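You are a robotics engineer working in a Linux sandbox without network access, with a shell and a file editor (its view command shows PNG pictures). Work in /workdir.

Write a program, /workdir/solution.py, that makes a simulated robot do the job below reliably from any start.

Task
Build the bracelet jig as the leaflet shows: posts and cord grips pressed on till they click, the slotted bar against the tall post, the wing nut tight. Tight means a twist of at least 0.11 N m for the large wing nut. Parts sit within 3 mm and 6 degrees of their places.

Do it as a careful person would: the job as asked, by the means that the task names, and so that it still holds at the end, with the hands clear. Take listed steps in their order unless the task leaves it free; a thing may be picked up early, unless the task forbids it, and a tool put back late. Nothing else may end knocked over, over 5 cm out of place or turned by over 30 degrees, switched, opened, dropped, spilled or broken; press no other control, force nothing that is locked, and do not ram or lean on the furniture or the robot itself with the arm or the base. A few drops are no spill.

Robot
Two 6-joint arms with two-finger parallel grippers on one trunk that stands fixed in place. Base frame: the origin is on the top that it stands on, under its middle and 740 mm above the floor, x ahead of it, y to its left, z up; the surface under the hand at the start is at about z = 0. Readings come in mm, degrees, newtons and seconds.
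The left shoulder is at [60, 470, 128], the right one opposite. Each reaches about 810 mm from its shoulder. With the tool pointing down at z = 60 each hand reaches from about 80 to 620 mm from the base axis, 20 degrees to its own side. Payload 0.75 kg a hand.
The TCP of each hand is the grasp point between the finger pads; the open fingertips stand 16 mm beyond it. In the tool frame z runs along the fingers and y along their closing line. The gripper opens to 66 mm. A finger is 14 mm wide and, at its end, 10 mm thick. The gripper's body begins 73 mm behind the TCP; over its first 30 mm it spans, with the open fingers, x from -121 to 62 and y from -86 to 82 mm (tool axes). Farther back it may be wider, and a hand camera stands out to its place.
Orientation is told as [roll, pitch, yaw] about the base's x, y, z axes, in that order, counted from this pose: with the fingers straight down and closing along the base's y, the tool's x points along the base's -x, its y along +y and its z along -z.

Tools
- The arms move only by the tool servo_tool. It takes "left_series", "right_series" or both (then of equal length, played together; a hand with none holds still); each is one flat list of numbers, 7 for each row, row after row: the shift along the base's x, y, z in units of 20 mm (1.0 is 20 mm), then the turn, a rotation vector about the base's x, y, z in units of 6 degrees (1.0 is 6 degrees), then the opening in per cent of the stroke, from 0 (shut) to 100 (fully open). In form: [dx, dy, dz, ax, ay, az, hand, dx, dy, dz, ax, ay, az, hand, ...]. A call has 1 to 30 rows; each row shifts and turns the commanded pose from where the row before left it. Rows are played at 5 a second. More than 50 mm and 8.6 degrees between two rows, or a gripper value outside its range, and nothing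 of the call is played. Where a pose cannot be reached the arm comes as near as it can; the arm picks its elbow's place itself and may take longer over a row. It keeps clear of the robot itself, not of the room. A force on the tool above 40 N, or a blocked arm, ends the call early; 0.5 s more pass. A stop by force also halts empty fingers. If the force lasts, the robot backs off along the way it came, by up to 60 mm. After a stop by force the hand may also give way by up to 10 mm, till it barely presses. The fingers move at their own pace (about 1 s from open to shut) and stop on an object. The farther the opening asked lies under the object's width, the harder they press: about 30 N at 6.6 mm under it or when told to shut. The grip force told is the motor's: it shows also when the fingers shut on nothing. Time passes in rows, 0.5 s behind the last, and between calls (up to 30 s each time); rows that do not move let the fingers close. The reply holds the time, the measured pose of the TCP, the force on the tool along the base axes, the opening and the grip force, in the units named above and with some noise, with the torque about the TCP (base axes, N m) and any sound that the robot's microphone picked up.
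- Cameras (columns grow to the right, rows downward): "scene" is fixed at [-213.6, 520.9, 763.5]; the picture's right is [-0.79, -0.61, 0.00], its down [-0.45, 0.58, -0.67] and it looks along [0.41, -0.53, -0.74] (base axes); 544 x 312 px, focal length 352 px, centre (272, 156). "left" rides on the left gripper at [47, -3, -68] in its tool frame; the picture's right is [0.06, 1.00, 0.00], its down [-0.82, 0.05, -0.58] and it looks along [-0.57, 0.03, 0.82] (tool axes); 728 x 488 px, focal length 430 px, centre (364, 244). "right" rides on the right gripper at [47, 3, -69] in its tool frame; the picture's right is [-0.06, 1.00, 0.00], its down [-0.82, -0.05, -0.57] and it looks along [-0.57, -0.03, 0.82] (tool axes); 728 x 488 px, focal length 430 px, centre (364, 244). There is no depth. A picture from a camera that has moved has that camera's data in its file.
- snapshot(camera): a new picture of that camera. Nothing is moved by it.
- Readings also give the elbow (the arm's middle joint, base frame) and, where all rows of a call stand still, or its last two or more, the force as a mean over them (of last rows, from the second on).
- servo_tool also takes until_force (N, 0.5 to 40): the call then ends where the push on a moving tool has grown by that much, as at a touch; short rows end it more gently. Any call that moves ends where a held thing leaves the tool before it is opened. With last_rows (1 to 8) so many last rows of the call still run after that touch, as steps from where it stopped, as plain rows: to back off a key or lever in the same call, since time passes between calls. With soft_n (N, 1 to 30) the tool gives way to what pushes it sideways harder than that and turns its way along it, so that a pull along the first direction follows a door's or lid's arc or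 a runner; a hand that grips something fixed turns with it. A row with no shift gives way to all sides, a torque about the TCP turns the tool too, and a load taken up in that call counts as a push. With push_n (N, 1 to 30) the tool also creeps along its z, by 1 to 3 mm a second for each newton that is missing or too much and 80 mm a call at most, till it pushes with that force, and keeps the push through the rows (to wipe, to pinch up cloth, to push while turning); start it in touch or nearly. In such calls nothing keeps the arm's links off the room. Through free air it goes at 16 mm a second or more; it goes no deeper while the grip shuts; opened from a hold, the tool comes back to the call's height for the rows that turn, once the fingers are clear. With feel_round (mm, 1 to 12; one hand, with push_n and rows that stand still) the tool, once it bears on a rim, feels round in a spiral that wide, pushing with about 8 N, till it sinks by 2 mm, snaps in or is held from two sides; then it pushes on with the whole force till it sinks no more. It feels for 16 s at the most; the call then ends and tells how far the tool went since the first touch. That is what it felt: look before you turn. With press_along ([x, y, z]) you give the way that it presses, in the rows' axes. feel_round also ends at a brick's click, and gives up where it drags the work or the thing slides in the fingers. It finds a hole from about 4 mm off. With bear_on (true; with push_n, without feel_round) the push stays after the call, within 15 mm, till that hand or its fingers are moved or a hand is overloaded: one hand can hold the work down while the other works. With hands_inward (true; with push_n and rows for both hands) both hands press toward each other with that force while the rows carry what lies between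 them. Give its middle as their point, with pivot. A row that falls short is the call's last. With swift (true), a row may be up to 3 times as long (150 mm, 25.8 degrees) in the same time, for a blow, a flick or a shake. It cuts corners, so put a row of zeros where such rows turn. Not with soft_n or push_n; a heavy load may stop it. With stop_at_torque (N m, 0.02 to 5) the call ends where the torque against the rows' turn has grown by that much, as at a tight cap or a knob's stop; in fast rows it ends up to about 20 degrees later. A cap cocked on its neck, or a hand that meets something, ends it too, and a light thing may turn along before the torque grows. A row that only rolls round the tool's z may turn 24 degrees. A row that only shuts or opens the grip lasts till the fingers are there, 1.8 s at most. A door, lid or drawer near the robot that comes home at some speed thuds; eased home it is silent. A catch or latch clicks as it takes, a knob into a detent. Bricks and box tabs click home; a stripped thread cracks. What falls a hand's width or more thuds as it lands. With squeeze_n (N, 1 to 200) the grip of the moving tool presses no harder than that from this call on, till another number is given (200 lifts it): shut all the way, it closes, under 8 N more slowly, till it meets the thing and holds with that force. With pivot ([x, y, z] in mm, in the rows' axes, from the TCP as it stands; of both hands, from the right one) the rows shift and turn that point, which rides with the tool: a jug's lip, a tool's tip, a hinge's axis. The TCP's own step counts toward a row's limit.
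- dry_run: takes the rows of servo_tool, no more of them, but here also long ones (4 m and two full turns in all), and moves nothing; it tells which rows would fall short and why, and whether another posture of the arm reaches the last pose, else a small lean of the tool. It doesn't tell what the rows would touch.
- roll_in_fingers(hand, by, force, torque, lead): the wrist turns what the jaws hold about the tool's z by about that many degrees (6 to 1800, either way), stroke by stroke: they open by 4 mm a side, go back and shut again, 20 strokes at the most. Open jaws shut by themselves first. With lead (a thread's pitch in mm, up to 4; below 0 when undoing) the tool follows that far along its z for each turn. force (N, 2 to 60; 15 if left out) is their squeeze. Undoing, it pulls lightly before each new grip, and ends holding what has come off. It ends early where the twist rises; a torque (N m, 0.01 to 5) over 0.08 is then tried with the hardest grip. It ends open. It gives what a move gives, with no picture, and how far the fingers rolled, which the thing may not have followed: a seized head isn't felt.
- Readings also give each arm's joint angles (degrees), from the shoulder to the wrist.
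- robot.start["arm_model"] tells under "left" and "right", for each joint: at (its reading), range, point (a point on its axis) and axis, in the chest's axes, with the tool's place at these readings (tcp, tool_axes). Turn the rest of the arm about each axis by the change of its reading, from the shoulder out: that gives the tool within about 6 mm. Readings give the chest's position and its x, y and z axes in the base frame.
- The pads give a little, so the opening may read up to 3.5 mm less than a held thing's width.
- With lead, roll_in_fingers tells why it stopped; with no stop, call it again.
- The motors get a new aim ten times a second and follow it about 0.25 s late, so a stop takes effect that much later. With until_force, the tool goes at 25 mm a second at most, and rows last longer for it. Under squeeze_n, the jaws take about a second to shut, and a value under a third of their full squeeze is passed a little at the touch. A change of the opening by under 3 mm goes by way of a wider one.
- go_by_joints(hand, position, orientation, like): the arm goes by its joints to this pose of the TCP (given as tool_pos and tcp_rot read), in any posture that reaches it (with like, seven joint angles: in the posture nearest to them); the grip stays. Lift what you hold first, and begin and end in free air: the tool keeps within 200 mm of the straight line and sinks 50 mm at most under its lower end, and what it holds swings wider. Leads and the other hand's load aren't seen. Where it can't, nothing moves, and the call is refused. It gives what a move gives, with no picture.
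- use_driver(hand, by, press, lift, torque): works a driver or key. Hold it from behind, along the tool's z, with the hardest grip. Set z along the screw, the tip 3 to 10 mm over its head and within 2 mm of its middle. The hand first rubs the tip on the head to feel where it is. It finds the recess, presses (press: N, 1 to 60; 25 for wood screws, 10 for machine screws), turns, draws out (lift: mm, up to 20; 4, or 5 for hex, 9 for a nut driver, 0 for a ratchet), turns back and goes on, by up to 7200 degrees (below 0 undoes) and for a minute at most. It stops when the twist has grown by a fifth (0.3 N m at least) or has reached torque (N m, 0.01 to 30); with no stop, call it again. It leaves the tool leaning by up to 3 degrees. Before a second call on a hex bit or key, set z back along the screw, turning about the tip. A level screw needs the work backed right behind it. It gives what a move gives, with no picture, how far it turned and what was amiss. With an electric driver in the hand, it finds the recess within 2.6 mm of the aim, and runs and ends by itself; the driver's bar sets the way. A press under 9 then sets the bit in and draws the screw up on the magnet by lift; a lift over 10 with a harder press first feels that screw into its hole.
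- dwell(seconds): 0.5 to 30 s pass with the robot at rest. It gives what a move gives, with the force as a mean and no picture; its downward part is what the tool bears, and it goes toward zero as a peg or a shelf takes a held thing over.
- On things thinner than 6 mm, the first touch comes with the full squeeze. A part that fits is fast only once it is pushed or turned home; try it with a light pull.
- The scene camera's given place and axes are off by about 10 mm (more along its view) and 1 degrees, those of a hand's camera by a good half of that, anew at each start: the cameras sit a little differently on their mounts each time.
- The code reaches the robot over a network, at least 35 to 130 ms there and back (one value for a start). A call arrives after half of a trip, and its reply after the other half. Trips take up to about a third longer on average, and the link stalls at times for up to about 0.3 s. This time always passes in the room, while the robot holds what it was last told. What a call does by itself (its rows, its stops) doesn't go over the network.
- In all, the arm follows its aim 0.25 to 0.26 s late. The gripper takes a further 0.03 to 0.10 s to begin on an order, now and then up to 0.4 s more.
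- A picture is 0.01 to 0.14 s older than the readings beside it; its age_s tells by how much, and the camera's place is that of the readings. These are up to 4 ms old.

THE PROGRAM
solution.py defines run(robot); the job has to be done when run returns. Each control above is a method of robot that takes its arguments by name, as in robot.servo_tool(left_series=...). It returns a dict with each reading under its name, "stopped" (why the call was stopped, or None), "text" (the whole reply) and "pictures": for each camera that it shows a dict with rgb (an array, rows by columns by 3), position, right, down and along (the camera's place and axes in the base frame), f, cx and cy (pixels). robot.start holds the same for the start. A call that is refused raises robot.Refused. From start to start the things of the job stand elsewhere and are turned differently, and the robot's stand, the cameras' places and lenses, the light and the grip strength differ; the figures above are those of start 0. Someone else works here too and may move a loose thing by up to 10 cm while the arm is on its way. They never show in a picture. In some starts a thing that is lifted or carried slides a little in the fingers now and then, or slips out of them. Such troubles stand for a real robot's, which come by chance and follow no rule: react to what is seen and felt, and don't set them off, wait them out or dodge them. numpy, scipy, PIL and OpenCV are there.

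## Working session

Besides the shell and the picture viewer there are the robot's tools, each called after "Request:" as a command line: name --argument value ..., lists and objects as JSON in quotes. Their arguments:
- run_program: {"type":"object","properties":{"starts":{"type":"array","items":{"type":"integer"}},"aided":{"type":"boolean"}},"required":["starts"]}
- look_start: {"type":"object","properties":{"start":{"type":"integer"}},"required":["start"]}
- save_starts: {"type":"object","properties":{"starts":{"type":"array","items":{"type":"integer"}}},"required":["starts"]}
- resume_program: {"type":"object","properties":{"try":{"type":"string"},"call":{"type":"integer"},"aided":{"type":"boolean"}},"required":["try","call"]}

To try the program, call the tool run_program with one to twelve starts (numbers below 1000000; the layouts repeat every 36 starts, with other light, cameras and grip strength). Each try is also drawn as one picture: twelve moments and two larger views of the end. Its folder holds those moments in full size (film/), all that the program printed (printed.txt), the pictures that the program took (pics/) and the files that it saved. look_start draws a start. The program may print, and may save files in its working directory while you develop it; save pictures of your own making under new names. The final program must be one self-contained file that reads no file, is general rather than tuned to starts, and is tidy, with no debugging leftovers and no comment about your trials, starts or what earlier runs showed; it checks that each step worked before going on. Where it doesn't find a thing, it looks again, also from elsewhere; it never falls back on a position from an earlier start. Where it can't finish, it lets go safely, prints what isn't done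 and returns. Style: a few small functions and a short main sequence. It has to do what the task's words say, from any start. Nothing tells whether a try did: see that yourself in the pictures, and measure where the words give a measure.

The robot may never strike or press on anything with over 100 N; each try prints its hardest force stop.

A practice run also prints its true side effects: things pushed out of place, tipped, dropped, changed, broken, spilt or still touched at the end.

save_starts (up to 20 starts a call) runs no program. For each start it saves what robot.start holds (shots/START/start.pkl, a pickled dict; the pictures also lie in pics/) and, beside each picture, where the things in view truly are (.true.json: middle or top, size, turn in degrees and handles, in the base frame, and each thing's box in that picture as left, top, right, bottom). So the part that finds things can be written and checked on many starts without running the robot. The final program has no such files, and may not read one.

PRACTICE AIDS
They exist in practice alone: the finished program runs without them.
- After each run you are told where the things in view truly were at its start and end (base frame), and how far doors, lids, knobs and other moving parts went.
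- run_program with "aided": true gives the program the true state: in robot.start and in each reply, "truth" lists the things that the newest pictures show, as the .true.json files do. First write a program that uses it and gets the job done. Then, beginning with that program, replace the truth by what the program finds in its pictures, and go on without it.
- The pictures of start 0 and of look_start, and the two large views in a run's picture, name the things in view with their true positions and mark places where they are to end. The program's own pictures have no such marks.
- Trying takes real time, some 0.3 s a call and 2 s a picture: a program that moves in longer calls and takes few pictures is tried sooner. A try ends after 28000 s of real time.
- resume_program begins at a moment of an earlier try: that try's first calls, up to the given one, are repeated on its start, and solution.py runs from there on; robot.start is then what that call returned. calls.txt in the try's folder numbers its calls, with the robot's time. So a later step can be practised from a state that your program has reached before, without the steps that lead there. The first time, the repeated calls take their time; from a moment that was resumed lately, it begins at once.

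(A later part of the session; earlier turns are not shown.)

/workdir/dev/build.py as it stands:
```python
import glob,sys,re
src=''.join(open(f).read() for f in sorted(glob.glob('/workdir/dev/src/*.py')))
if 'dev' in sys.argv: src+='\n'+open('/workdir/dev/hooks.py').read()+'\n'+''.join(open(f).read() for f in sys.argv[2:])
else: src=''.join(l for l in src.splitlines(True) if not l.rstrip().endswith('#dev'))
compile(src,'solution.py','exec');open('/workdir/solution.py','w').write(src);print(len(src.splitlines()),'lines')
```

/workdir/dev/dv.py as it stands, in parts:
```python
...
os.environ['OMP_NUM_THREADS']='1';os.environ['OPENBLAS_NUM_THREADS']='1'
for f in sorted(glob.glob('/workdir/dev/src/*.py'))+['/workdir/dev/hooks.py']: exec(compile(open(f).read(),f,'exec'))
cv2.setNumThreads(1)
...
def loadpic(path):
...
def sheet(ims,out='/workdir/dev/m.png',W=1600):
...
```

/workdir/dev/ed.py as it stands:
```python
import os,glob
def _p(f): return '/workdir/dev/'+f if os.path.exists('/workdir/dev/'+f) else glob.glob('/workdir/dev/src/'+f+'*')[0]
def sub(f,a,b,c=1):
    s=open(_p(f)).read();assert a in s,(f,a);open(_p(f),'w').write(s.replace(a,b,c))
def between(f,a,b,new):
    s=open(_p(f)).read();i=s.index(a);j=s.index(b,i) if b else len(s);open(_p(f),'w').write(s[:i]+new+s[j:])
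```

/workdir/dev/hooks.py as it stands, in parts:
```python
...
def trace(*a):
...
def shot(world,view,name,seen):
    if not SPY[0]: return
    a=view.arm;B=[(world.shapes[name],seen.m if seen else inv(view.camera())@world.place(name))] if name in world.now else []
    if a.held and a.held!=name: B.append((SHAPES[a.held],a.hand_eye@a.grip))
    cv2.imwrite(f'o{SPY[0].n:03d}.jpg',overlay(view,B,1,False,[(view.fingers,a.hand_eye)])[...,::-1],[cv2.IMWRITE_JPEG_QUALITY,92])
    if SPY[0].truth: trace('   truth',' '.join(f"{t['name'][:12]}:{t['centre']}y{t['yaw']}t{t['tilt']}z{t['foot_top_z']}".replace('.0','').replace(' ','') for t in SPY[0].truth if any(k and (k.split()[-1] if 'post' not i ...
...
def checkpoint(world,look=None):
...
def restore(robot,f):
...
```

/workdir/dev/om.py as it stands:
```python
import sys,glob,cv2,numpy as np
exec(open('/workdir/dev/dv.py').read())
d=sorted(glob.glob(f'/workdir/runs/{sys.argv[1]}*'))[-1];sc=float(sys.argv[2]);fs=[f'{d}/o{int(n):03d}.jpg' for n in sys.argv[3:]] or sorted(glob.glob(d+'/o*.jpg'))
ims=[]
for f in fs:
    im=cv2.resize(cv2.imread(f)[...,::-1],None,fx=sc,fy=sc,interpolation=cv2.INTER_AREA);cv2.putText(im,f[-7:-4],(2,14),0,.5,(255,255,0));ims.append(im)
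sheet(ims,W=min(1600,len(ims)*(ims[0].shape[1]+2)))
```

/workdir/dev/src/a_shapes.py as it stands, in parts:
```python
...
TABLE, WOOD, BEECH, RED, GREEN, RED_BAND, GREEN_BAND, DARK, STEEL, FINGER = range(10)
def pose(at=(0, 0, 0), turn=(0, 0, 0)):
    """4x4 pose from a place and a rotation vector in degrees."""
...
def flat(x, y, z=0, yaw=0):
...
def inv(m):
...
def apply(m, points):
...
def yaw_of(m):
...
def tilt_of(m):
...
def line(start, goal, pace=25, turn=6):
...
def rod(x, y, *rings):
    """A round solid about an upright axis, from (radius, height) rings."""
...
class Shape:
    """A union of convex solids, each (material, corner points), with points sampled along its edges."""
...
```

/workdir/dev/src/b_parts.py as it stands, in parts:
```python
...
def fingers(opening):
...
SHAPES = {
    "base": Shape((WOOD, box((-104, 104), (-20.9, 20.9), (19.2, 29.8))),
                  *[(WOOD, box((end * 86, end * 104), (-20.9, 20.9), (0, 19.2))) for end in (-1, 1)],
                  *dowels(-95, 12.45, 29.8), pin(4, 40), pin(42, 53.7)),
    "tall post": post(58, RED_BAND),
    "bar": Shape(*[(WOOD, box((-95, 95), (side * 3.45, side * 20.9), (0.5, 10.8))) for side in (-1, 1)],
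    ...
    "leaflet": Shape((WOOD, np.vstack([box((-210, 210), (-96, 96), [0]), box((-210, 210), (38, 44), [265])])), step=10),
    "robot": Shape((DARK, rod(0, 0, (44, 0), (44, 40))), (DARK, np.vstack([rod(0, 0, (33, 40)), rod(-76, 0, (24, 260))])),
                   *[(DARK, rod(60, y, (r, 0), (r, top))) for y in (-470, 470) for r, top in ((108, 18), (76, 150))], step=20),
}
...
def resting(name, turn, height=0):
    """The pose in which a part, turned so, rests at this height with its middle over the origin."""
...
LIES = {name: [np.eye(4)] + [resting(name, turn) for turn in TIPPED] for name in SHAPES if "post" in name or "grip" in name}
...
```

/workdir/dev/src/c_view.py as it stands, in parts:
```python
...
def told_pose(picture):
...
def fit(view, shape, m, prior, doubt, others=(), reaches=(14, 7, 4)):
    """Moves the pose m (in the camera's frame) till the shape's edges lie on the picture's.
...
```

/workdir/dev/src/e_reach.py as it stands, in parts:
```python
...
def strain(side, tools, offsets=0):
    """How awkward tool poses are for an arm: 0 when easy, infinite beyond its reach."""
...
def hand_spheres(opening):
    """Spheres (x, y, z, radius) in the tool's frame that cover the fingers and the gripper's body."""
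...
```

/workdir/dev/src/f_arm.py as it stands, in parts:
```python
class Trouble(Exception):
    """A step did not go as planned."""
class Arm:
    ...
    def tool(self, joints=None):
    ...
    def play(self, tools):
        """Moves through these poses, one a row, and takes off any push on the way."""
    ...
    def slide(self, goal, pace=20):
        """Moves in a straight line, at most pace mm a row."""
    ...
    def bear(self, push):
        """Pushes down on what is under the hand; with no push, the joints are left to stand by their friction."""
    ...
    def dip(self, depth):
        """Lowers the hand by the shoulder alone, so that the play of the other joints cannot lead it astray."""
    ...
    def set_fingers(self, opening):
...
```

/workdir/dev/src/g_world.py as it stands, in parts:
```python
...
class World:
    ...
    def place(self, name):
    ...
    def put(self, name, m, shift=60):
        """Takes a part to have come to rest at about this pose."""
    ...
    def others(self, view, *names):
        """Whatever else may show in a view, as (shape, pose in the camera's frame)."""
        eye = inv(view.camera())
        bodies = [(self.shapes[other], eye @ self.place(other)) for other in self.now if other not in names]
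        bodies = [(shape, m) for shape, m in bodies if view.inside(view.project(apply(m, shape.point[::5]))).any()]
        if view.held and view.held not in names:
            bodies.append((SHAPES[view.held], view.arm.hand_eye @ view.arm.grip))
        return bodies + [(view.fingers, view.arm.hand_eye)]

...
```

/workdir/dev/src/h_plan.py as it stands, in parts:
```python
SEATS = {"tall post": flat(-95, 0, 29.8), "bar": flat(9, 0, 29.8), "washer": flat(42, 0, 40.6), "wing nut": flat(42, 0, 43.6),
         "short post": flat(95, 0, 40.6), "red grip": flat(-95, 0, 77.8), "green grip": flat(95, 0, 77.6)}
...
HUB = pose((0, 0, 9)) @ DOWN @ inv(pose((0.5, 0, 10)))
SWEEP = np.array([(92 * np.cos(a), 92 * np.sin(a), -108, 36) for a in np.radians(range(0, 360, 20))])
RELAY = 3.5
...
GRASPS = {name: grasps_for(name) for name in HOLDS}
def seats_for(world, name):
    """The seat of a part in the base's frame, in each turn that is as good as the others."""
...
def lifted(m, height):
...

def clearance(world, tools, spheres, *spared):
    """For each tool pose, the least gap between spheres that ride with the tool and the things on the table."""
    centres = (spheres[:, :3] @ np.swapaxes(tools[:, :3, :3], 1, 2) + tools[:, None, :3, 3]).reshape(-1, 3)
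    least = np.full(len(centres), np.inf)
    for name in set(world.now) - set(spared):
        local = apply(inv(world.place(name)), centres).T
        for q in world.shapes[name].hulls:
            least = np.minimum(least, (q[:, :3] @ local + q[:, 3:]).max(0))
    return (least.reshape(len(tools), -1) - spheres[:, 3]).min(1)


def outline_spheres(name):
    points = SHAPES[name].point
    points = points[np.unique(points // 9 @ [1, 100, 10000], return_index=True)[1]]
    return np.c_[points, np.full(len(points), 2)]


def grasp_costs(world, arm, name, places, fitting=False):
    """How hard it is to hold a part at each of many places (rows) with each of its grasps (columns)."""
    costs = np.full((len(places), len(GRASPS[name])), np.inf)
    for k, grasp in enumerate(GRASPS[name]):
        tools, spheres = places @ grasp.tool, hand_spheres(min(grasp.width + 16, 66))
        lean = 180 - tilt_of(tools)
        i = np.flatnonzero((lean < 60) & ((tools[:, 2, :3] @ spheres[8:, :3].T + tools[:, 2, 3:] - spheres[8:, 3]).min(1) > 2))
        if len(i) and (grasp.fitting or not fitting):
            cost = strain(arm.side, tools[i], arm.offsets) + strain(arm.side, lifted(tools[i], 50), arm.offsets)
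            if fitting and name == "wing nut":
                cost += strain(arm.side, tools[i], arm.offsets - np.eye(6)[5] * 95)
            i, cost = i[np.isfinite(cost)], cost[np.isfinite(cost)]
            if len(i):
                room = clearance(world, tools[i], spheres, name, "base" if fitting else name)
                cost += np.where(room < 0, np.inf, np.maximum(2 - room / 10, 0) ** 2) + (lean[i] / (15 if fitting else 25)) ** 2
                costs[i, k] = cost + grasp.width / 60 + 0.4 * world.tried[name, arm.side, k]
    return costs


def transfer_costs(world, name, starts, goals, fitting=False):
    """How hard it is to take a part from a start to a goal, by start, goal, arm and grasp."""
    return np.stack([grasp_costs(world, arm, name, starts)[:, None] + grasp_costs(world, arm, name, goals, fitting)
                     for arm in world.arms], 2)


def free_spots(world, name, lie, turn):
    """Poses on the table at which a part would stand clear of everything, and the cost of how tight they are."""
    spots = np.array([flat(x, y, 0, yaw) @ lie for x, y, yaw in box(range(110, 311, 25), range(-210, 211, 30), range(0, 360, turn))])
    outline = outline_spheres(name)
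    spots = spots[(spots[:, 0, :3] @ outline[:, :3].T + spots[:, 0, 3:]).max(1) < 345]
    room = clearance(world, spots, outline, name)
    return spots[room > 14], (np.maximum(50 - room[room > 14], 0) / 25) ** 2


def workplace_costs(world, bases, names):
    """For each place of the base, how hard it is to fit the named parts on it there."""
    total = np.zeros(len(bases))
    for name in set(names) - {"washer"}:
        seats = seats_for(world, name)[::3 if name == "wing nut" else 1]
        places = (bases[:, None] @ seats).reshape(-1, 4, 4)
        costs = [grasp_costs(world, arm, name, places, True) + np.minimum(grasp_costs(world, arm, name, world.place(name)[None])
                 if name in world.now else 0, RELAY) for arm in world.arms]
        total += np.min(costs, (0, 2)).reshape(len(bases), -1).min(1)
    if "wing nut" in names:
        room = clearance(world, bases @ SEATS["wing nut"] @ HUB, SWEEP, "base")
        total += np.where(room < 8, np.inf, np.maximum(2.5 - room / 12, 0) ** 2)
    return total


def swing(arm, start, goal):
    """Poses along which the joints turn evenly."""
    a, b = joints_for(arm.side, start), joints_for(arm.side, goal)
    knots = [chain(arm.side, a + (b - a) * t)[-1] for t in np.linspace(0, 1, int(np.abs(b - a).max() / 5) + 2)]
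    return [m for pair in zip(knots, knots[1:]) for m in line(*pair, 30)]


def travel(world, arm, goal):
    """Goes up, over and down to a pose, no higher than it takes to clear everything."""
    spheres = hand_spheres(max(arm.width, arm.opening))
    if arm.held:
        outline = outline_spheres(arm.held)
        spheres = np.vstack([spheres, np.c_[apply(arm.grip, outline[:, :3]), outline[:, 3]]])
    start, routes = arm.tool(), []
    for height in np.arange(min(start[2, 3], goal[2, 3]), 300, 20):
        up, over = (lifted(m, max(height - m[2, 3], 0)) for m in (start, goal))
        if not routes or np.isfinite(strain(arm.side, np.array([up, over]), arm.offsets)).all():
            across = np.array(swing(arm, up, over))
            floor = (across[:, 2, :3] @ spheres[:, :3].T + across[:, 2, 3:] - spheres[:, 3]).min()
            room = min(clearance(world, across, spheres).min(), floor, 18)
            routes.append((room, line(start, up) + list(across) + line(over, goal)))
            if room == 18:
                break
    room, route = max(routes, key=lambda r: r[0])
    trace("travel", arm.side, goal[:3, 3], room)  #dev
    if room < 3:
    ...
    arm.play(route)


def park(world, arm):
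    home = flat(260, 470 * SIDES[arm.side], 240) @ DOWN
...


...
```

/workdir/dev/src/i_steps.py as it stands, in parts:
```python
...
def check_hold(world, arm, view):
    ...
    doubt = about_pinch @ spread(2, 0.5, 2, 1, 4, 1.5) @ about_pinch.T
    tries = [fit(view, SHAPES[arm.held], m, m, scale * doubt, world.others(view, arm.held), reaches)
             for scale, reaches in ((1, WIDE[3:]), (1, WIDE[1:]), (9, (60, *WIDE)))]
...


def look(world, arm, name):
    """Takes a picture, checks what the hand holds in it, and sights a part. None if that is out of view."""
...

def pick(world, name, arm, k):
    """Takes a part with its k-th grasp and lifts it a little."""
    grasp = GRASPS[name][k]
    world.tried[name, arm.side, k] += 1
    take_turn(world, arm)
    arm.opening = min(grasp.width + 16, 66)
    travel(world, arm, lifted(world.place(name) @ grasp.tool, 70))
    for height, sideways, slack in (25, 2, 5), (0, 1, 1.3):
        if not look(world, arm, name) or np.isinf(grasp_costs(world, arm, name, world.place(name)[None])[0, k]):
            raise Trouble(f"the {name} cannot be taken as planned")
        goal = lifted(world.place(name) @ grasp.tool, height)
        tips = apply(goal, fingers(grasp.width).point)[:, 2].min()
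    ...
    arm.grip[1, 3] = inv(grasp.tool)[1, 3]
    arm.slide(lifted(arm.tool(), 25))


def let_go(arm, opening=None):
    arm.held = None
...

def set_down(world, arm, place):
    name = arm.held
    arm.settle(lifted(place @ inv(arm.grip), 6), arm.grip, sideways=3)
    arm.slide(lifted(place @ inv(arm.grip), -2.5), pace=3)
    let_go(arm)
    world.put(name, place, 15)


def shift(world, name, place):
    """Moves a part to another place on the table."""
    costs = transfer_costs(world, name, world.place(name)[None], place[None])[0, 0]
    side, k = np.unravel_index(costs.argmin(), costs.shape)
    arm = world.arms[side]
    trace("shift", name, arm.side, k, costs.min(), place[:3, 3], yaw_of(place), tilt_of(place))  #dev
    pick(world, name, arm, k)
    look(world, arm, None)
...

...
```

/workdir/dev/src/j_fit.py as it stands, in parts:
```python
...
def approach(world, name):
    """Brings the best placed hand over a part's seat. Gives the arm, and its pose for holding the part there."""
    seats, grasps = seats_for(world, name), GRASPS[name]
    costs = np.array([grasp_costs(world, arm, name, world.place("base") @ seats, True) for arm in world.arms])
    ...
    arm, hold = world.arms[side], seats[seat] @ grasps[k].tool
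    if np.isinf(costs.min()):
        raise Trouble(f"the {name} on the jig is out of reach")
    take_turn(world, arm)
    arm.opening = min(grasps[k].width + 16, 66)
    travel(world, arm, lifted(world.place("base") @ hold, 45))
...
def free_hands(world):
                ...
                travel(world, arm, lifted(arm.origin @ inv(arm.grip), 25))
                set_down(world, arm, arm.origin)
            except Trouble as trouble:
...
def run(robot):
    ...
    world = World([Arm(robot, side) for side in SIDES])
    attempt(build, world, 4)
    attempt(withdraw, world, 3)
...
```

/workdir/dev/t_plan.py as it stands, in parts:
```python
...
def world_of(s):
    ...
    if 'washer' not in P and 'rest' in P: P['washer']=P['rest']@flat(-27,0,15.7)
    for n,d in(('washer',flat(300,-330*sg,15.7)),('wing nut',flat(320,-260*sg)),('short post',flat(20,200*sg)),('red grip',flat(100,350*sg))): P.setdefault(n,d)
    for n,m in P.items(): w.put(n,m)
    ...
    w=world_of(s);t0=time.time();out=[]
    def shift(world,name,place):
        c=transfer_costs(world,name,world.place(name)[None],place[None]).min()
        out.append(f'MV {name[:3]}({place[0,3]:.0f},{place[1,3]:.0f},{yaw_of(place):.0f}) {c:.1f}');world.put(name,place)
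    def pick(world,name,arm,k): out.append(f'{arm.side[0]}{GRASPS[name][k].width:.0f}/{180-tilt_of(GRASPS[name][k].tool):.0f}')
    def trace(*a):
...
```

View /workdir/dev/m.png

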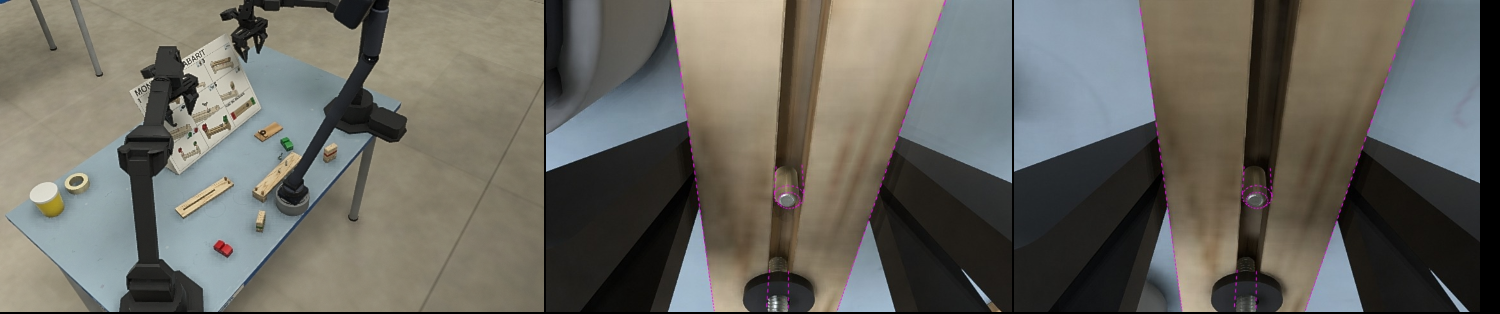

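```bash
cd /workdir/dev; python3 - <<'EOF'
exec(open('dv.py').read())
ims=[]
for d in ['044_start6','044_start10','044_start3']:
    p=loadpic(f'/workdir/runs/{d}/pics/000_scene.png');m=inv(told_pose(p));im=cv2.resize(p['rgb'],None,fx=2,fy=2,interpolation=cv2.INTER_CUBIC)
    print(np.round(p['position']))
    def pr(x): q=apply(m,[x])[0];return tuple(((q[:2]/q[2]*p['f']+[p['cx'],p['cy']])*2).astype(int).tolist())
    for z in range(0,701,100):
        for x in (-200,-100,0): cv2.circle(im,pr((x,0,z)),3,{0:(255,0,0),-100:(0,255,0),-200:(255,255,0)}[x],-1)
    ims.append(im[:480,480:1000])
sheet(ims)
EOF
```

```text
[-434.  669. 1006.]
[-128.  664. 1181.]
[-350. -508.  698.]
```

View /workdir/dev/m.png

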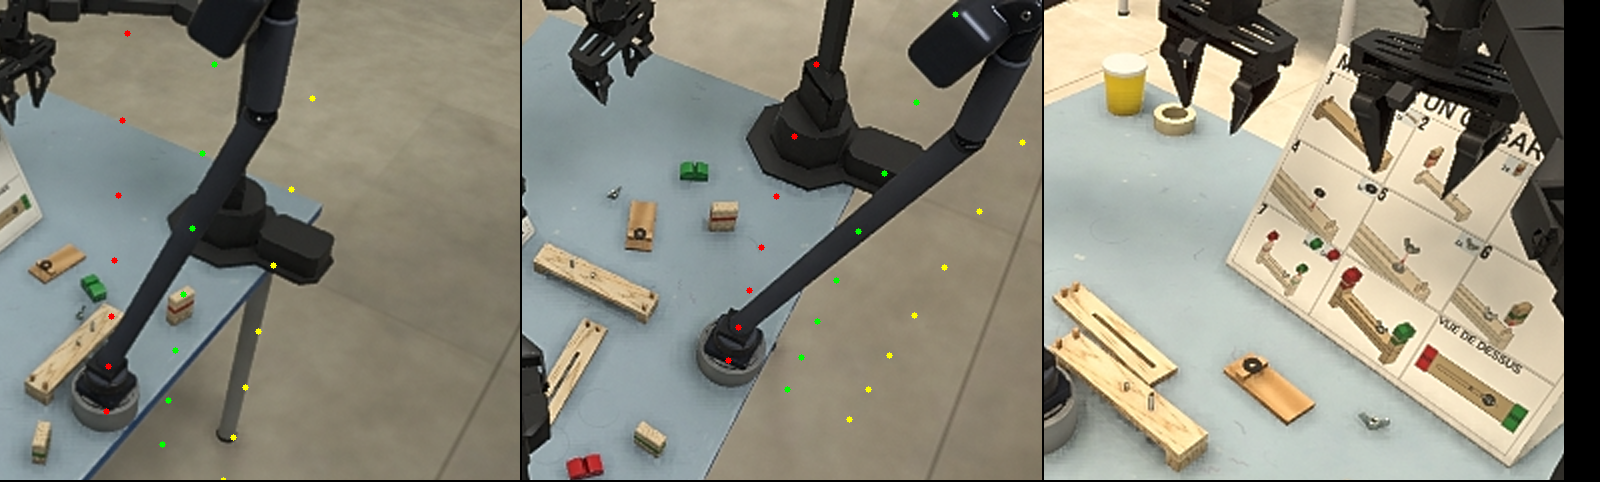

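```bash
cd /workdir/dev; cat > e1.py <<'EOF'
from ed import *
between('b','    "robot": Shape(','                   *[(DARK, rod(60','''    "robot": Shape((DARK, rod(0, 0, (44, 0), (44, 40))), (DARK, rod(0, 0, (34, 40), (34, 110))),
                   (DARK, np.vstack([rod(0, 0, (26, 110)), rod(-150, 0, (30, 570))])),
''')
between('h','def travel(','def park','''def routes(arm, goal):
    """Ways to a pose as (up, across, down): higher and higher, straight or bent away from the robot's mast."""
    start = arm.tool()
    for k, height in enumerate(np.arange(min(start[2, 3], goal[2, 3]), 300, 20)):
        up, over = (lifted(m, max(height - m[2, 3], 0)) for m in (start, goal))
        straight = swing(arm, up, over)
        for bend in 0, 60, 120:
            across = np.array([pose((x, 0, 0)) @ m for x, m in zip(bend * np.sin(np.linspace(0, np.pi, len(straight))), straight)])
            if k == bend == 0 or np.isfinite(strain(arm.side, across, arm.offsets)).all():
                yield line(start, up), across, line(over, goal)


def travel(world, arm, goal):
    """Goes up, over and down to a pose, no higher than it takes to clear everything."""
    spheres, best = hand_spheres(max(arm.width, arm.opening)), (-np.inf, [])
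    if arm.held:
        outline = outline_spheres(world.shapes[arm.held])
        spheres = np.vstack([spheres, np.c_[apply(arm.grip, outline[:, :3]), outline[:, 3]]])
    for up, across, down in routes(arm, goal):
        floor = (across[:, 2, :3] @ spheres[:, :3].T + across[:, 2, 3:] - spheres[:, 3]).min()
        room = min(clearance(world, across, spheres).min(), floor, 18)
        if room > best[0] + 0.5:
            best = room, [*up, *across, *down]
        if room == 18:
            break
    trace("travel", arm.side, goal[:3, 3], best[0])  #dev
    if best[0] < 3:
        raise Trouble(f"the {arm.side} arm has no free way")
    arm.play(best[1])


''')
sub('h','''def outline_spheres(name):
    points = SHAPES[name].point''','''def outline_spheres(shape):
    points = shape.point''')
sub('h','outline = outline_spheres(name)','outline = outline_spheres(world.shapes[name])')
sub('h','np.where(room < 8, np.inf, np.maximum(2.5 - room / 12, 0) ** 2)','np.where(room < 5, np.inf, np.maximum(3.5 - room / 10, 0) ** 2)')
sub('g','bodies.append((SHAPES[view.held],','bodies.append((self.shapes[view.held],')
sub('i','fit(view, SHAPES[arm.held], m, m,','fit(view, world.shapes[arm.held], m, m,')
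sub('hooks.py','B.append((SHAPES[a.held]','B.append((world.shapes[a.held]')
between('i','def set_down(','def shift','''def set_down(world, arm, place):
    """Lowers the held part till the table bears it, and lets go."""
    name = arm.held
    arm.slide(lifted(place @ inv(arm.grip), 8), pace=8)
    for _ in range(6):
        height = arm.tool()[2, 3]
        arm.dip(4)
        if height - arm.tool()[2, 3] < 1.2:
            break
    arm.bear(0)
    let_go(arm)
    world.put(name, place, 15)


''')
EOF
python3 e1.py; cat > t1.py <<'EOF'
exec(open('dv.py').read())
w=restore(None,sorted(glob.glob('/workdir/runs/044_start29/ck*.pkl'))[-1])
n='wing nut';h=w.place(n);print(h.round(2), w.place('rest')[:2,3], w.place('leaflet')[:2,3])
arm=w.arms[1]
for k,g in enumerate(GRASPS[n]):
    t=(h@g.tool)[None];sp=hand_spheres(49);lean=180-tilt_of(t)[0]
    if lean<62: print(k,round(lean),'grasp lean',round(180-tilt_of(g.tool)),'floor',(t[:,2,:3]@sp[8:,:3].T+t[:,2,3:]-sp[8:,3]).min().round(),'strain',strain('right',t,arm.offsets).round(1),strain('right',lifted(t,50),arm.offsets).round(1),{o:clearance(w,t,sp,*(set(w.now)-{o})).round()[0].item() for o in('rest','leaflet')},'tips',apply(t[0],fingers(33).point)[:,2].min().round(1))
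EOF
python3 t1.py; python3 om.py 044_start29 1 2>/dev/null >/dev/null; python3 - <<'EOF'
exec(open('/workdir/dev/dv.py').read())
w=restore(None,sorted(glob.glob('/workdir/runs/044_start29/ck*.pkl'))[0]);ims=[]
for f in sorted(glob.glob('/workdir/runs/044_start29/pics/*right.png'))[1:6]:
    p=loadpic(f);q=apply(inv(told_pose(p)),[w.place('wing nut')[:3,3]])[0];u,v=(q[:2]/q[2]*p['f']+[p['cx'],p['cy']]).astype(int)
    if 30<u<700 and 30<v<460: ims.append(cv2.resize(p['rgb'][max(v-70,0):v+70,max(u-90,0):u+90],None,fx=2.5,fy=2.5,interpolation=cv2.INTER_CUBIC))
sheet(ims,W=1400)
EOF
```

```text
[[  -0.04    0.19    0.98  304.32]
 [   1.      0.01    0.04 -231.85]
 [  -0.      0.98   -0.19    7.  ]
 [   0.      0.      0.      1.  ]] [ 274.03 -216.49] [ 499.52 -136.99]
22 61 grasp lean 40 floor -8.0 strain [0.2] [0.4] {'rest': 4.0, 'leaflet': -69.0} tips -4.6
23 51 grasp lean 50 floor 10.0 strain [0.1] [0.] {'rest': 5.0, 'leaflet': -36.0} tips -4.7
24 41 grasp lean 60 floor 26.0 strain [0.1] [0.] {'rest': 5.0, 'leaflet': -1.0} tips -4.6
25 31 grasp lean 70 floor 42.0 strain [0.] [0.] {'rest': 5.0, 'leaflet': 23.0} tips -4.1
26 21 grasp lean 80 floor 56.0 strain [0.] [0.] {'rest': 3.0, 'leaflet': 39.0} tips -3.3
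27 11 grasp lean 90 floor 67.0 strain [0.] [0.] {'rest': 2.0, 'leaflet': 56.0} tips -2.3
28 1 grasp lean 100 floor 76.0 strain [0.] [0.] {'rest': 1.0, 'leaflet': 74.0} tips -1.0
29 9 grasp lean 110 floor 71.0 strain [0.] [0.] {'rest': -1.0, 'leaflet': 82.0} tips -1.2
30 19 grasp lean 120 floor 50.0 strain [0.] [0.] {'rest': -3.0, 'leaflet': 82.0} tips -1.3
31 29 grasp lean 130 floor 27.0 strain [0.1] [0.] {'rest': -5.0, 'leaflet': 82.0} tips -1.2
32 39 grasp lean 140 floor 2.0 strain [0.] [0.] {'rest': -6.0, 'leaflet': 83.0} tips -1.0
33 49 grasp lean 150 floor -24.0 strain [0.] [0.] {'rest': -8.0, 'leaflet': 83.0} tips -0.5
34 59 grasp lean 160 floor -50.0 strain [0.7] [0.] {'rest': -10.0, 'leaflet': 84.0} tips 0.1
38 59 grasp lean 160 floor -4.0 strain [0.9] [0.] {'rest': -11.0, 'leaflet': 84.0} tips -4.7
39 49 grasp lean 150 floor 13.0 strain [0.] [0.] {'rest': -10.0, 'leaflet': 85.0} tips -4.7
40 39 grasp lean 140 floor 30.0 strain [0.] [0.] {'rest': -9.0, 'leaflet': 85.0} tips -4.5
41 29 grasp lean 130 floor 45.0 strain [0.1] [0.] {'rest': -7.0, 'leaflet': 85.0} tips -3.9
42 19 grasp lean 120 floor 58.0 strain [0.] [0.] {'rest': -5.0, 'leaflet': 77.0} tips -3.1
43 9 grasp lean 110 floor 69.0 strain [0.] [0.] {'rest': -3.0, 'leaflet': 50.0} tips -2.1
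44 1 grasp lean 100 floor 78.0 strain [0.] [0.] {'rest': -1.0, 'leaflet': 25.0} tips -0.9
45 11 grasp lean 90 floor 67.0 strain [0.] [0.] {'rest': 1.0, 'leaflet': -0.0} tips -1.2
46 21 grasp lean 80 floor 46.0 strain [0.] [0.] {'rest': 1.0, 'leaflet': -23.0} tips -1.3
47 31 grasp lean 70 floor 22.0 strain [0.] [0.] {'rest': 1.0, 'leaflet': -44.0} tips -1.2
48 41 grasp lean 60 floor -3.0 strain [0.] [0.] {'rest': 1.0, 'leaflet': -62.0} tips -0.9
49 51 grasp lean 50 floor -29.0 strain [0.] [0.] {'rest': 2.0, 'leaflet': -43.0} tips -0.4
50 61 grasp lean 40 floor -55.0 strain [0.1] [0.4] {'rest': 2.0, 'leaflet': -70.0} tips 0.3
```

View /workdir/dev/m.png

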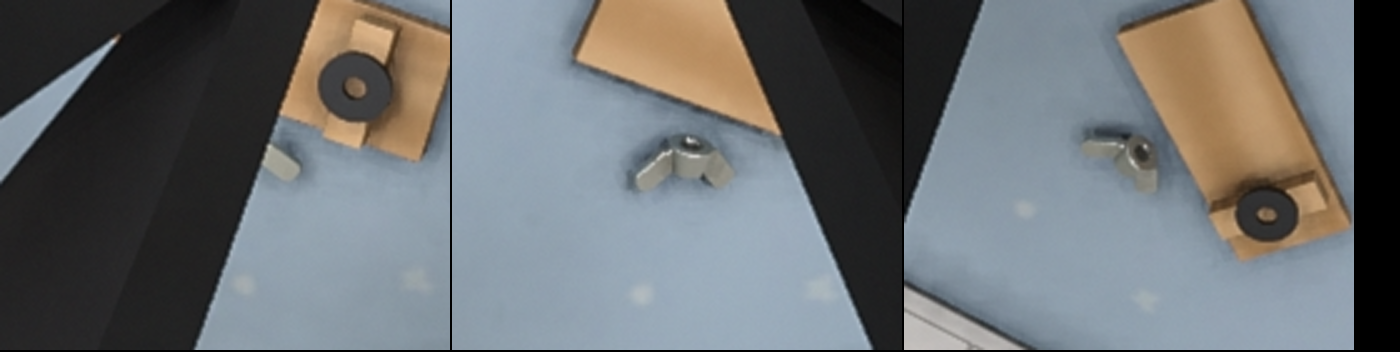

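```bash
cd /workdir/dev; cat > e1.py <<'EOF'
from ed import *
between('h','def transfer_costs(','def free_spots','''def hold_costs(world, name, places, fitting=False):
    """The same for the grasps of both arms, the left one's first."""
    return np.hstack([grasp_costs(world, arm, name, places, fitting) for arm in world.arms])


def hold_of(world, name, column):
    """The arm and the grasp's number that a column of such costs stands for."""
    side, k = divmod(column, len(GRASPS[name]))
    return world.arms[side], k


def cheapest(costs):
    return np.unravel_index(costs.argmin(), costs.shape)


''')
between('h','def workplace_costs(','def swing','''def stopovers(world, name, onward):
    """Spots on the table, and for each spot and hold the cost of setting a part down there and taking it on."""
    lies = LIES[name] if tilt_of(world.place(name)) > 20 else [np.eye(4)]
    spots, tight = (np.concatenate(a) for a in zip(*[free_spots(world, name, lie, 30) for lie in lies]))
    there = hold_costs(world, name, spots)
    for _ in range(3):
        costs = there + (tight + RELAY + (there + onward).min(1))[:, None]
        onward = np.minimum(onward, costs.min(0))
    return spots, costs


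def workplace_costs(world, bases, names):
    """For each place of the base, how hard it is to fit the named parts on it there."""
    total = np.zeros(len(bases))
    for name in set(names) - {"washer"}:
        seats = seats_for(world, name)[::3 if name == "wing nut" else 1]
        costs = hold_costs(world, name, (bases[:, None] @ seats).reshape(-1, 4, 4), True)
        if name not in world.seats:
            costs += np.minimum(hold_costs(world, name, world.place(name)[None]), RELAY)
        total += costs.reshape(len(bases), -1).min(1)
    if "wing nut" in names:
        room = clearance(world, bases @ SEATS["wing nut"] @ HUB, SWEEP, "base")
        total += np.where(room < 5, np.inf, np.maximum(3.5 - room / 10, 0) ** 2)
    return total


''')
between('i','def shift(','XXXX' and None,'''def shift(world, name, place, hold):
    """Moves a part to another place on the table."""
    trace("shift", name, hold, place[:3, 3], yaw_of(place), tilt_of(place))  #dev
    arm = pick(world, name, hold)
    look(world, arm, None)
    travel(world, arm, lifted(place @ inv(arm.grip), 25))
    look(world, arm, None)
    set_down(world, arm, place)
    look(world, arm, name)
    checkpoint(world)  #dev


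def fetch(world, name, seats):
    """Picks a part up for one of its seats; where that takes the other hand or another hold, it is set down first."""
    for _ in range(5):
        here, final = hold_costs(world, name, world.place(name)[None]), hold_costs(world, name, world.place("base") @ seats, True)
        trace("fetch", name, (here + final).min())  #dev
        if (here + final).min() > RELAY + 2:
            spots, costs = stopovers(world, name, final.min(0))
            trace("via", (here + costs).min())  #dev
            if (here + costs).min() < (here + final).min():
                spot, hold = cheapest(here + costs)
                shift(world, name, spots[spot], hold)
                continue
        if np.isinf(here + final).all():
            break
        seat, hold = cheapest(here + final)
        return pick(world, name, hold), seats[seat]
    raise Trouble(f"no way to bring the {name} to its seat")


def place_base(world, names):
    """Moves the base to where the named parts can be fitted on it, unless it stands about as well already."""
    here = world.place("base")[None]
    cost = workplace_costs(world, here, names)[0]
    spots, tight = free_spots(world, "base", np.eye(4), 15)
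    costs = hold_costs(world, "base", here) + hold_costs(world, "base", spots) + tight[:, None] + RELAY
    spots, costs = spots[costs.min(1) < cost], costs[costs.min(1) < cost]
    if len(spots):
        costs += workplace_costs(world, spots, names)[:, None]
        trace("workplace", cost, costs.min(), len(spots))  #dev
        if costs.min() < cost:
            spot, hold = cheapest(costs)
            shift(world, "base", spots[spot], hold)
''')
sub('i','''def pick(world, name, arm, k):
    """Takes a part with its k-th grasp and lifts it a little."""
    grasp = GRASPS[name][k]
''','''def pick(world, name, hold):
    """Takes a part and lifts it a little. Gives the arm that holds it."""
    arm, k = hold_of(world, name, hold)
    grasp = GRASPS[name][k]
    trace("option", name, arm.side, k, grasp.width, tilt_of(grasp.tool), tilt_of(world.place(name) @ grasp.tool))  #dev
''')
sub('i','''    arm.slide(lifted(arm.tool(), 25))

''','''    arm.slide(lifted(arm.tool(), 25))
    return arm

''')
between('j','    seats, grasps = seats_for(world, name), GRASPS[name]','    if np.isinf','''    seats = seats_for(world, name)
    costs = hold_costs(world, name, world.place("base") @ seats, True)
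    seat, column = cheapest(costs)
    arm, k = hold_of(world, name, column)
    hold = seats[seat] @ GRASPS[name][k].tool
''')
sub('j','grasps[k].width','GRASPS[name][k].width')
EOF
python3 e1.py; python3 build.py; python3 names.py; cat t_plan.py; cat > t1.py <<'EOF'
exec(open('dv.py').read())
w=restore(None,sorted(glob.glob('/workdir/runs/044_start29/ck*.pkl'))[-1])
def pick(world,name,hold):
    a,k=hold_of(world,name,hold);print('pick',a.side,k,tilt_of(world.place(name)@GRASPS[name][k].tool).round());return a
def shift(world,name,place,hold):
    pick(world,name,hold);print('  ->',place[:3,3],yaw_of(place).round(),tilt_of(place).round());world.put(name,place)
t=time.time();fetch(w,'wing nut',seats_for(w,'wing nut'));print(time.time()-t)
for n in ('short post','red grip'):
  for lie in LIES[n][1:]:
    for yaw in (0,70):
        w.put(n,flat(150,180,0,yaw)@lie);t=time.time();print('==',n,tilt_of(lie),yaw)
        try: fetch(w,n,seats_for(w,n))
        except Trouble as e: print(e)
        print(round(time.time()-t,1),'s')
EOF
python3 t1.py | grep -v fetch | tr '\n' ' ' | sed 's/==/\n==/g'
```

```text
1464 lines
undefined set()
unused set()
longest [128, 130, 131, 133, 138] over120 19
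exec(open('/workdir/dev/lay.py').read().split("if __name__")[0])
trace=lambda *a:None
def world_of(s):
    class R: start=pickle.load(open(f'/workdir/shots/{s}/start.pkl','rb'))
    w=World([Arm(R,x) for x in SIDES]);P=dict(LAY[s][0]);sg=-1 if s in(7,23) else 1
    P.setdefault('leaflet',flat(435 if s in(7,23) else 480,0,0,-90))
    if 'washer' not in P and 'rest' in P: P['washer']=P['rest']@flat(-27,0,15.7)
    for n,d in(('washer',flat(300,-330*sg,15.7)),('wing nut',flat(320,-260*sg)),('short post',flat(20,200*sg)),('red grip',flat(100,350*sg))): P.setdefault(n,d)
    for n,m in P.items(): w.put(n,m)
    return w
if __name__=='__main__':
  for s in map(int,sys.argv[1:]):
    w=world_of(s);t0=time.time();out=[]
    def shift(world,name,place):
        c=transfer_costs(world,name,world.place(name)[None],place[None]).min()
        out.append(f'MV {name[:3]}({place[0,3]:.0f},{place[1,3]:.0f},{yaw_of(place):.0f}) {c:.1f}');world.put(name,place)
    def pick(world,name,arm,k): out.append(f'{arm.side[0]}{GRASPS[name][k].width:.0f}/{180-tilt_of(GRASPS[name][k].tool):.0f}')
    def trace(*a):
        if a[0]=='workplace': out.append(f'wp {a[1]:.1f}>{a[2]:.1f} n{a[3]};')
        if a[0]=='fetch': out.append(f'{a[1][:3]}:{a[2]:.1f}')
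    place_base(w,list(STEPS));t1=time.time()-t0
    for n in STEPS:
        try: fetch(w,n,seats_for(w,n))
        except Trouble as e: out.append('FAIL')
        w.now.pop(n);w.join(n,SEATS[n])
    print(s,*out,f'{t1:.0f}s {time.time()-t0:.0f}s',flush=True)
via inf Traceback (most recent call last):
  File "/workdir/dev/t1.py", line 7, in <module>
    t=time.time();fetch(w,'wing nut',seats_for(w,'wing nut'));print(time.time()-t)
                  ~~~~~^^^^^^^^^^^^^^^^^^^^^^^^^^^^^^^^^^^^^^
  File "/workdir/dev/src/i_steps.py", line 160, in fetch
    raise Trouble(f"no way to bring the {name} to its seat")
Trouble: no way to bring the wing nut to its seat
```

```bash
cd /workdir/dev; cat > e1.py <<'EOF'
from ed import *
between('h','def stopovers(','def workplace_costs','''def stopovers(world, name, onward):
    """Poses in which a part can be let go on the table, those it then comes to rest in, and the costs from there by hold.

    A part that lies can be let go a little short of upright: it then drops onto its foot.
    """
    lying, options = tilt_of(world.place(name)) > 20, []
    for lie in LIES[name] if lying else [np.eye(4)]:
        spots, tight = free_spots(world, name, lie, 30)
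        there = hold_costs(world, name, spots)
        options.append((spots, spots, there, there + tight[:, None]))
        for turn in (20, -20) if lying and tilt_of(lie) < 1 else ():
            tipped = spots @ resting(name, (turn, 0, 0))
            options.append((tipped, spots, hold_costs(world, name, tipped) + 1, there + tight[:, None]))
    releases, spots, put, take = (np.concatenate(a) for a in zip(*options))
    for _ in range(3):
        costs = put + RELAY + (take + onward).min(1, keepdims=True)
        onward = np.minimum(onward, costs.min(0))
    return releases, spots, costs


''')
sub('i','spots, costs = stopovers(','releases, spots, costs = stopovers(')
sub('i','shift(world, name, spots[spot], hold)\n                continue','shift(world, name, hold, releases[spot], spots[spot])\n                continue')
sub('i','shift(world, "base", spots[spot], hold)','shift(world, "base", hold, spots[spot], spots[spot])')
sub('i','def shift(world, name, place, hold):','def shift(world, name, hold, release, place):')
sub('i','''    travel(world, arm, lifted(place @ inv(arm.grip), 25))
    look(world, arm, None)
    set_down(world, arm, place)
''','''    travel(world, arm, lifted(release @ inv(arm.grip), 25))
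    look(world, arm, None)
    set_down(arm, release)
    world.put(name, place, 15)
''')
sub('i','def set_down(world, arm, place):','def set_down(arm, place):')
sub('i','''    name = arm.held
    arm.slide(lifted(place''','''    arm.slide(lifted(place''')
sub('i','''    let_go(arm)
    world.put(name, place, 15)
''','''    let_go(arm)
''')
sub('j','''                set_down(world, arm, arm.origin)''','''                name = arm.held
                set_down(arm, arm.origin)
                world.put(name, arm.origin, 15)''')
sub('t1.py',"def shift(world,name,place,hold):","def shift(world,name,hold,rel,place):")
sub('t1.py',"tilt_of(place).round())","tilt_of(rel).round())")
EOF
python3 e1.py;python3 t1.py | grep -v fetch | tr '\n' ' ' | sed 's/==/\n==/g'
```

```text
via 20.13 pick right 28 179.0   -> [ 166.72 -180.      7.  ] -90.0 101.0 via 11.95 pick right 24 139.0   -> [ 135. -180.    0.] 60.0 20.0 pick right 54 180.0 4.267563104629517 
== short post 90.0 0 via 12.6 pick left 131 140.0   -> [110.  60.   0.] -120.0 0.0 pick right 18 180.0 5.8 s 
== short post 90.0 70 via 13.75 pick left 131 140.0   -> [110.  60.   0.] -120.0 0.0 pick right 18 180.0 5.6 s 
== short post 90.0 0 via 9.97 pick right 24 150.0   -> [310. -90.   0.] -150.0 20.0 pick right 18 180.0 6.1 s 
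== short post 90.0 70 via 9.88 pick left 23 140.0   -> [110.  60.   0.] -120.0 20.0 pick right 18 180.0 6.4 s 
== short post 180.0 0 via 23.64 pick left 76 140.0   -> [232.82 163.17   9.15] -150.0 90.0 via 12.18 pick right 85 140.0   -> [235. -90.   0.] 120.0 0.0 pick right 18 180.0 12.4 s 
== short post 180.0 70 via 20.38 pick left 31 130.0   -> [ 83.65 150.    21.15] 90.0 90.0 via 9.7 pick left 49 140.0   -> [310. -90.   0.] 0.0 20.0 pick right 18 180.0 11.3 s 
== red grip 90.0 0 via 12.51 pick left 130 130.0   -> [110.  90.   0.] -120.0 0.0 pick left 18 180.0 4.3 s 
== red grip 90.0 70 via 12.8 pick left 85 140.0   -> [110. 120.   0.] -150.0 0.0 pick left 18 180.0 4.4 s 
== red grip 90.0 0 via 10.77 pick left 47 160.0   -> [110.  60.   0.] -30.0 20.0 pick left 18 180.0 4.5 s 
== red grip 90.0 70 via 10.13 pick left 24 150.0   -> [110.  60.   0.] -30.0 20.0 pick left 18 180.0 4.5 s 
== red grip 180.0 0 via 24.2 pick left 76 140.0   -> [ 95.69 150.    12.2 ] 0.0 90.0 via 12.51 pick left 130 130.0   -> [110.  90.   0.] -120.0 0.0 pick left 18 180.0 9.1 s 
== red grip 180.0 70 via 21.02 pick left 31 130.0   -> [ 97.61 127.16  24.5 ] 60.0 90.0 via 10.13 pick left 24 150.0   -> [110.  60.   0.] -30.0 20.0 pick left 18 180.0 8.8 s 
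```

```bash
cd /workdir/dev; cat > e1.py <<'EOF'
from ed import *
sub('h','def clearance(','''def drawn_back(tool, way):
    return tool @ pose((0, 0, -way))


def clearance(''')
sub('h','strain(arm.side, lifted(tools[i], 50), arm.offsets)','strain(arm.side, drawn_back(tools[i], 50), arm.offsets)')
sub('i','lifted(world.place(name) @ grasp.tool, 70))','drawn_back(world.place(name) @ grasp.tool, 70))')
sub('i','for height, sideways, slack in','for way, sideways, slack in')
sub('i','goal = lifted(world.place(name) @ grasp.tool, height)','goal = drawn_back(world.place(name) @ grasp.tool, way)')
sub('j','attempt(build, world, 4)','attempt(build, world, 10)')
EOF
python3 e1.py; cat > x_drop.py <<'EOF'

_travel,_DROPPED=travel,set()
DROP=['tall post','bar','washer','wing nut','short post','red grip','green grip']
def travel(world,arm,goal):
    if arm.held in DROP and arm.held not in _DROPPED and tilt_of(arm.origin)<20:
        _DROPPED.add(arm.held);rng=np.random.default_rng(int(abs(arm.joints).sum()*1000))
        def play(tools):
            del arm.play
            arm.play(tools[:max(2,int(len(tools)*rng.uniform(.1,.75)))]);trace('DROP',arm.held,arm.tool()[:3,3]);arm.set_fingers(arm.width+14);arm.set_fingers(0)
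            raise Trouble('test drop of '+arm.held)
        arm.play=play
    _travel(world,arm,goal)
_attempt=attempt
def attempt(task,world,times): return _attempt(task,world,times+3 if task is build else times)
EOF
python3 build.py dev
```

```text
1570 lines
```

Request:
run_program --starts '[29,7,11]' --aided true

```text
start 29: the program ran to its end; ended at 2456 s after 910 calls; force stops 0; side effects: none; picture: runs/045_start29/film.png
truly, at the start (base frame, mm): ruled jig base middle [90.0, -50.0, 27.0], turned -90.0 degrees; slotted jig bar middle [232.0, 2.0, 12.0], turned 157.0 degrees; nylon washer middle [282.0, -185.0, 18.0], turned -113.0 degrees; tall jig post middle [53.0, -252.0, 29.0], turned 129.0 degrees; large wing nut middle [309.0, -229.0, 5.0], turned 86.0 degrees; short jig post middle [127.0, 104.0, 23.0], turned 14.0 degrees; cord grip middle [199.0, 273.0, 12.0], turned 62.0 degrees; cord grip middle [118.0, -291.0, 12.0], turned -14.0 degrees; jig leaflet middle [491.0, -135.0, 133.0], turned -81.0 degrees; hardware rest middle [271.0, -210.0, 8.0], turned -113.0 degrees; masking tape roll middle [570.0, 350.0, 12.0], turned -90.0 degrees
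truly, at the end (base frame, mm): ruled jig base middle [138.0, -144.0, 27.0], turned -70.0 degrees; slotted jig bar middle [141.0, -153.0, 42.0], turned -70.0 degrees; nylon washer middle [153.0, -184.0, 43.0], turned 146.0 degrees; tall jig post middle [105.0, -55.0, 59.0], turned 110.0 degrees; large wing nut middle [170.0, -180.0, 49.0], turned -113.0 degrees; short jig post middle [127.0, 104.0, 23.0], turned 14.0 degrees; cord grip middle [199.0, 273.0, 12.0], turned 62.0 degrees; cord grip middle [118.0, -291.0, 12.0], turned -14.0 degrees; hardware rest middle [270.0, -215.0, 8.0], turned -110.0 degrees; masking tape roll middle [570.0, 350.0, 12.0], turned -90.0 degrees; jig leaflet middle [491.0, -135.0, 133.0], turned -81.0 degrees
the wing nut is not where it was
the wing nut is not where it was
the wing nut is not where it was
the right arm was stopped: stopped in row 4 (right hand): the held thing left the tool; the commanded pose is now the measured one
the wing nut is not where it was
the wing nut is not where it was
the wing nut is not where it was
the wing nut is not on its seat
the wing nut is not on its seat
not found: wing nut
not found: wing nut
Not done: wing nut, short post, red grip, green grip

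start 7: the program ran to its end; ended at 885 s after 378 calls; force stops 0; side effects: none; picture: runs/045_start7/film.png
truly, at the start (base frame, mm): ruled jig base middle [210.0, -50.0, 27.0], turned 90.0 degrees; slotted jig bar middle [121.0, -54.0, 12.0], turned -110.0 degrees; nylon washer middle [86.0, 119.0, 18.0], turned 62.0 degrees; tall jig post middle [288.0, -22.0, 29.0], turned -110.0 degrees; large wing nut middle [68.0, 269.0, 8.0], turned -178.0 degrees; short jig post middle [194.0, -245.0, 23.0], turned -63.0 degrees; cord grip middle [101.0, -311.0, 12.0], turned 13.0 degrees; cord grip middle [187.0, 157.0, 12.0], turned -54.0 degrees; hardware rest middle [99.0, 142.0, 8.0], turned 62.0 degrees
truly, at the end (base frame, mm): ruled jig base middle [212.0, -49.0, 27.0], turned 93.0 degrees; slotted jig bar middle [211.0, -40.0, 41.0], turned 93.0 degrees; nylon washer middle [209.0, -7.0, 42.0], turned 146.0 degrees; large wing nut middle [209.0, -7.0, 52.0], turned -112.0 degrees; short jig post middle [206.0, 46.0, 65.0], turned -86.0 degrees; cord grip middle [217.0, -144.0, 90.0], turned 94.0 degrees; cord grip middle [206.0, 46.0, 90.0], turned -86.0 degrees; hardware rest middle [99.0, 144.0, 8.0], turned 62.0 degrees
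The jig is built.

start 11: the program ran to its end; ended at 2976 s after 1270 calls; force stops 0; side effects: none; picture: runs/045_start11/film.png
truly, at the start (base frame, mm): ruled jig base middle [125.0, -110.0, 27.0], turned -93.0 degrees; slotted jig bar middle [216.0, -32.0, 12.0], turned 79.0 degrees; nylon washer middle [300.0, -183.0, 18.0], turned -109.0 degrees; tall jig post middle [197.0, -206.0, 29.0], turned -18.0 degrees; short jig post middle [223.0, 139.0, 23.0], turned 142.0 degrees; cord grip middle [223.0, -427.0, 12.0], turned -151.0 degrees; jig leaflet middle [497.0, -91.0, 133.0], turned -98.0 degrees; hardware rest middle [291.0, -209.0, 8.0], turned -109.0 degrees
truly, at the end (base frame, mm): ruled jig base middle [287.0, 87.0, 27.0], turned -153.0 degrees; slotted jig bar middle [278.0, 83.0, 41.0], turned -153.0 degrees; nylon washer middle [250.0, 69.0, 42.0], turned -13.0 degrees; tall jig post middle [372.0, 130.0, 59.0], turned -154.0 degrees; large wing nut middle [250.0, 68.0, 52.0], turned -41.0 degrees; short jig post middle [223.0, 139.0, 23.0], turned 142.0 degrees; cord grip middle [225.0, 256.0, 12.0], turned 27.0 degrees; cord grip middle [223.0, -427.0, 12.0], turned -151.0 degrees; hardware rest middle [291.0, -210.0, 8.0], turned -109.0 degrees; sealed paste pot middle [550.0, 450.0, 42.0], turned -90.0 degrees
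the right arm was stopped: stopped in row 6 (right hand): the held thing left the tool; the commanded pose is now the measured one
the bar does not stay against the tall post
the base is not where it was
the bar does not stay against the tall post
the bar does not stay against the tall post
the base is not where it was
the bar does not stay against the tall post
the bar does not stay against the tall post
the bar does not stay against the tall post
the bar does not stay against the tall post
Not done: wing nut, short post, red grip, green grip
```

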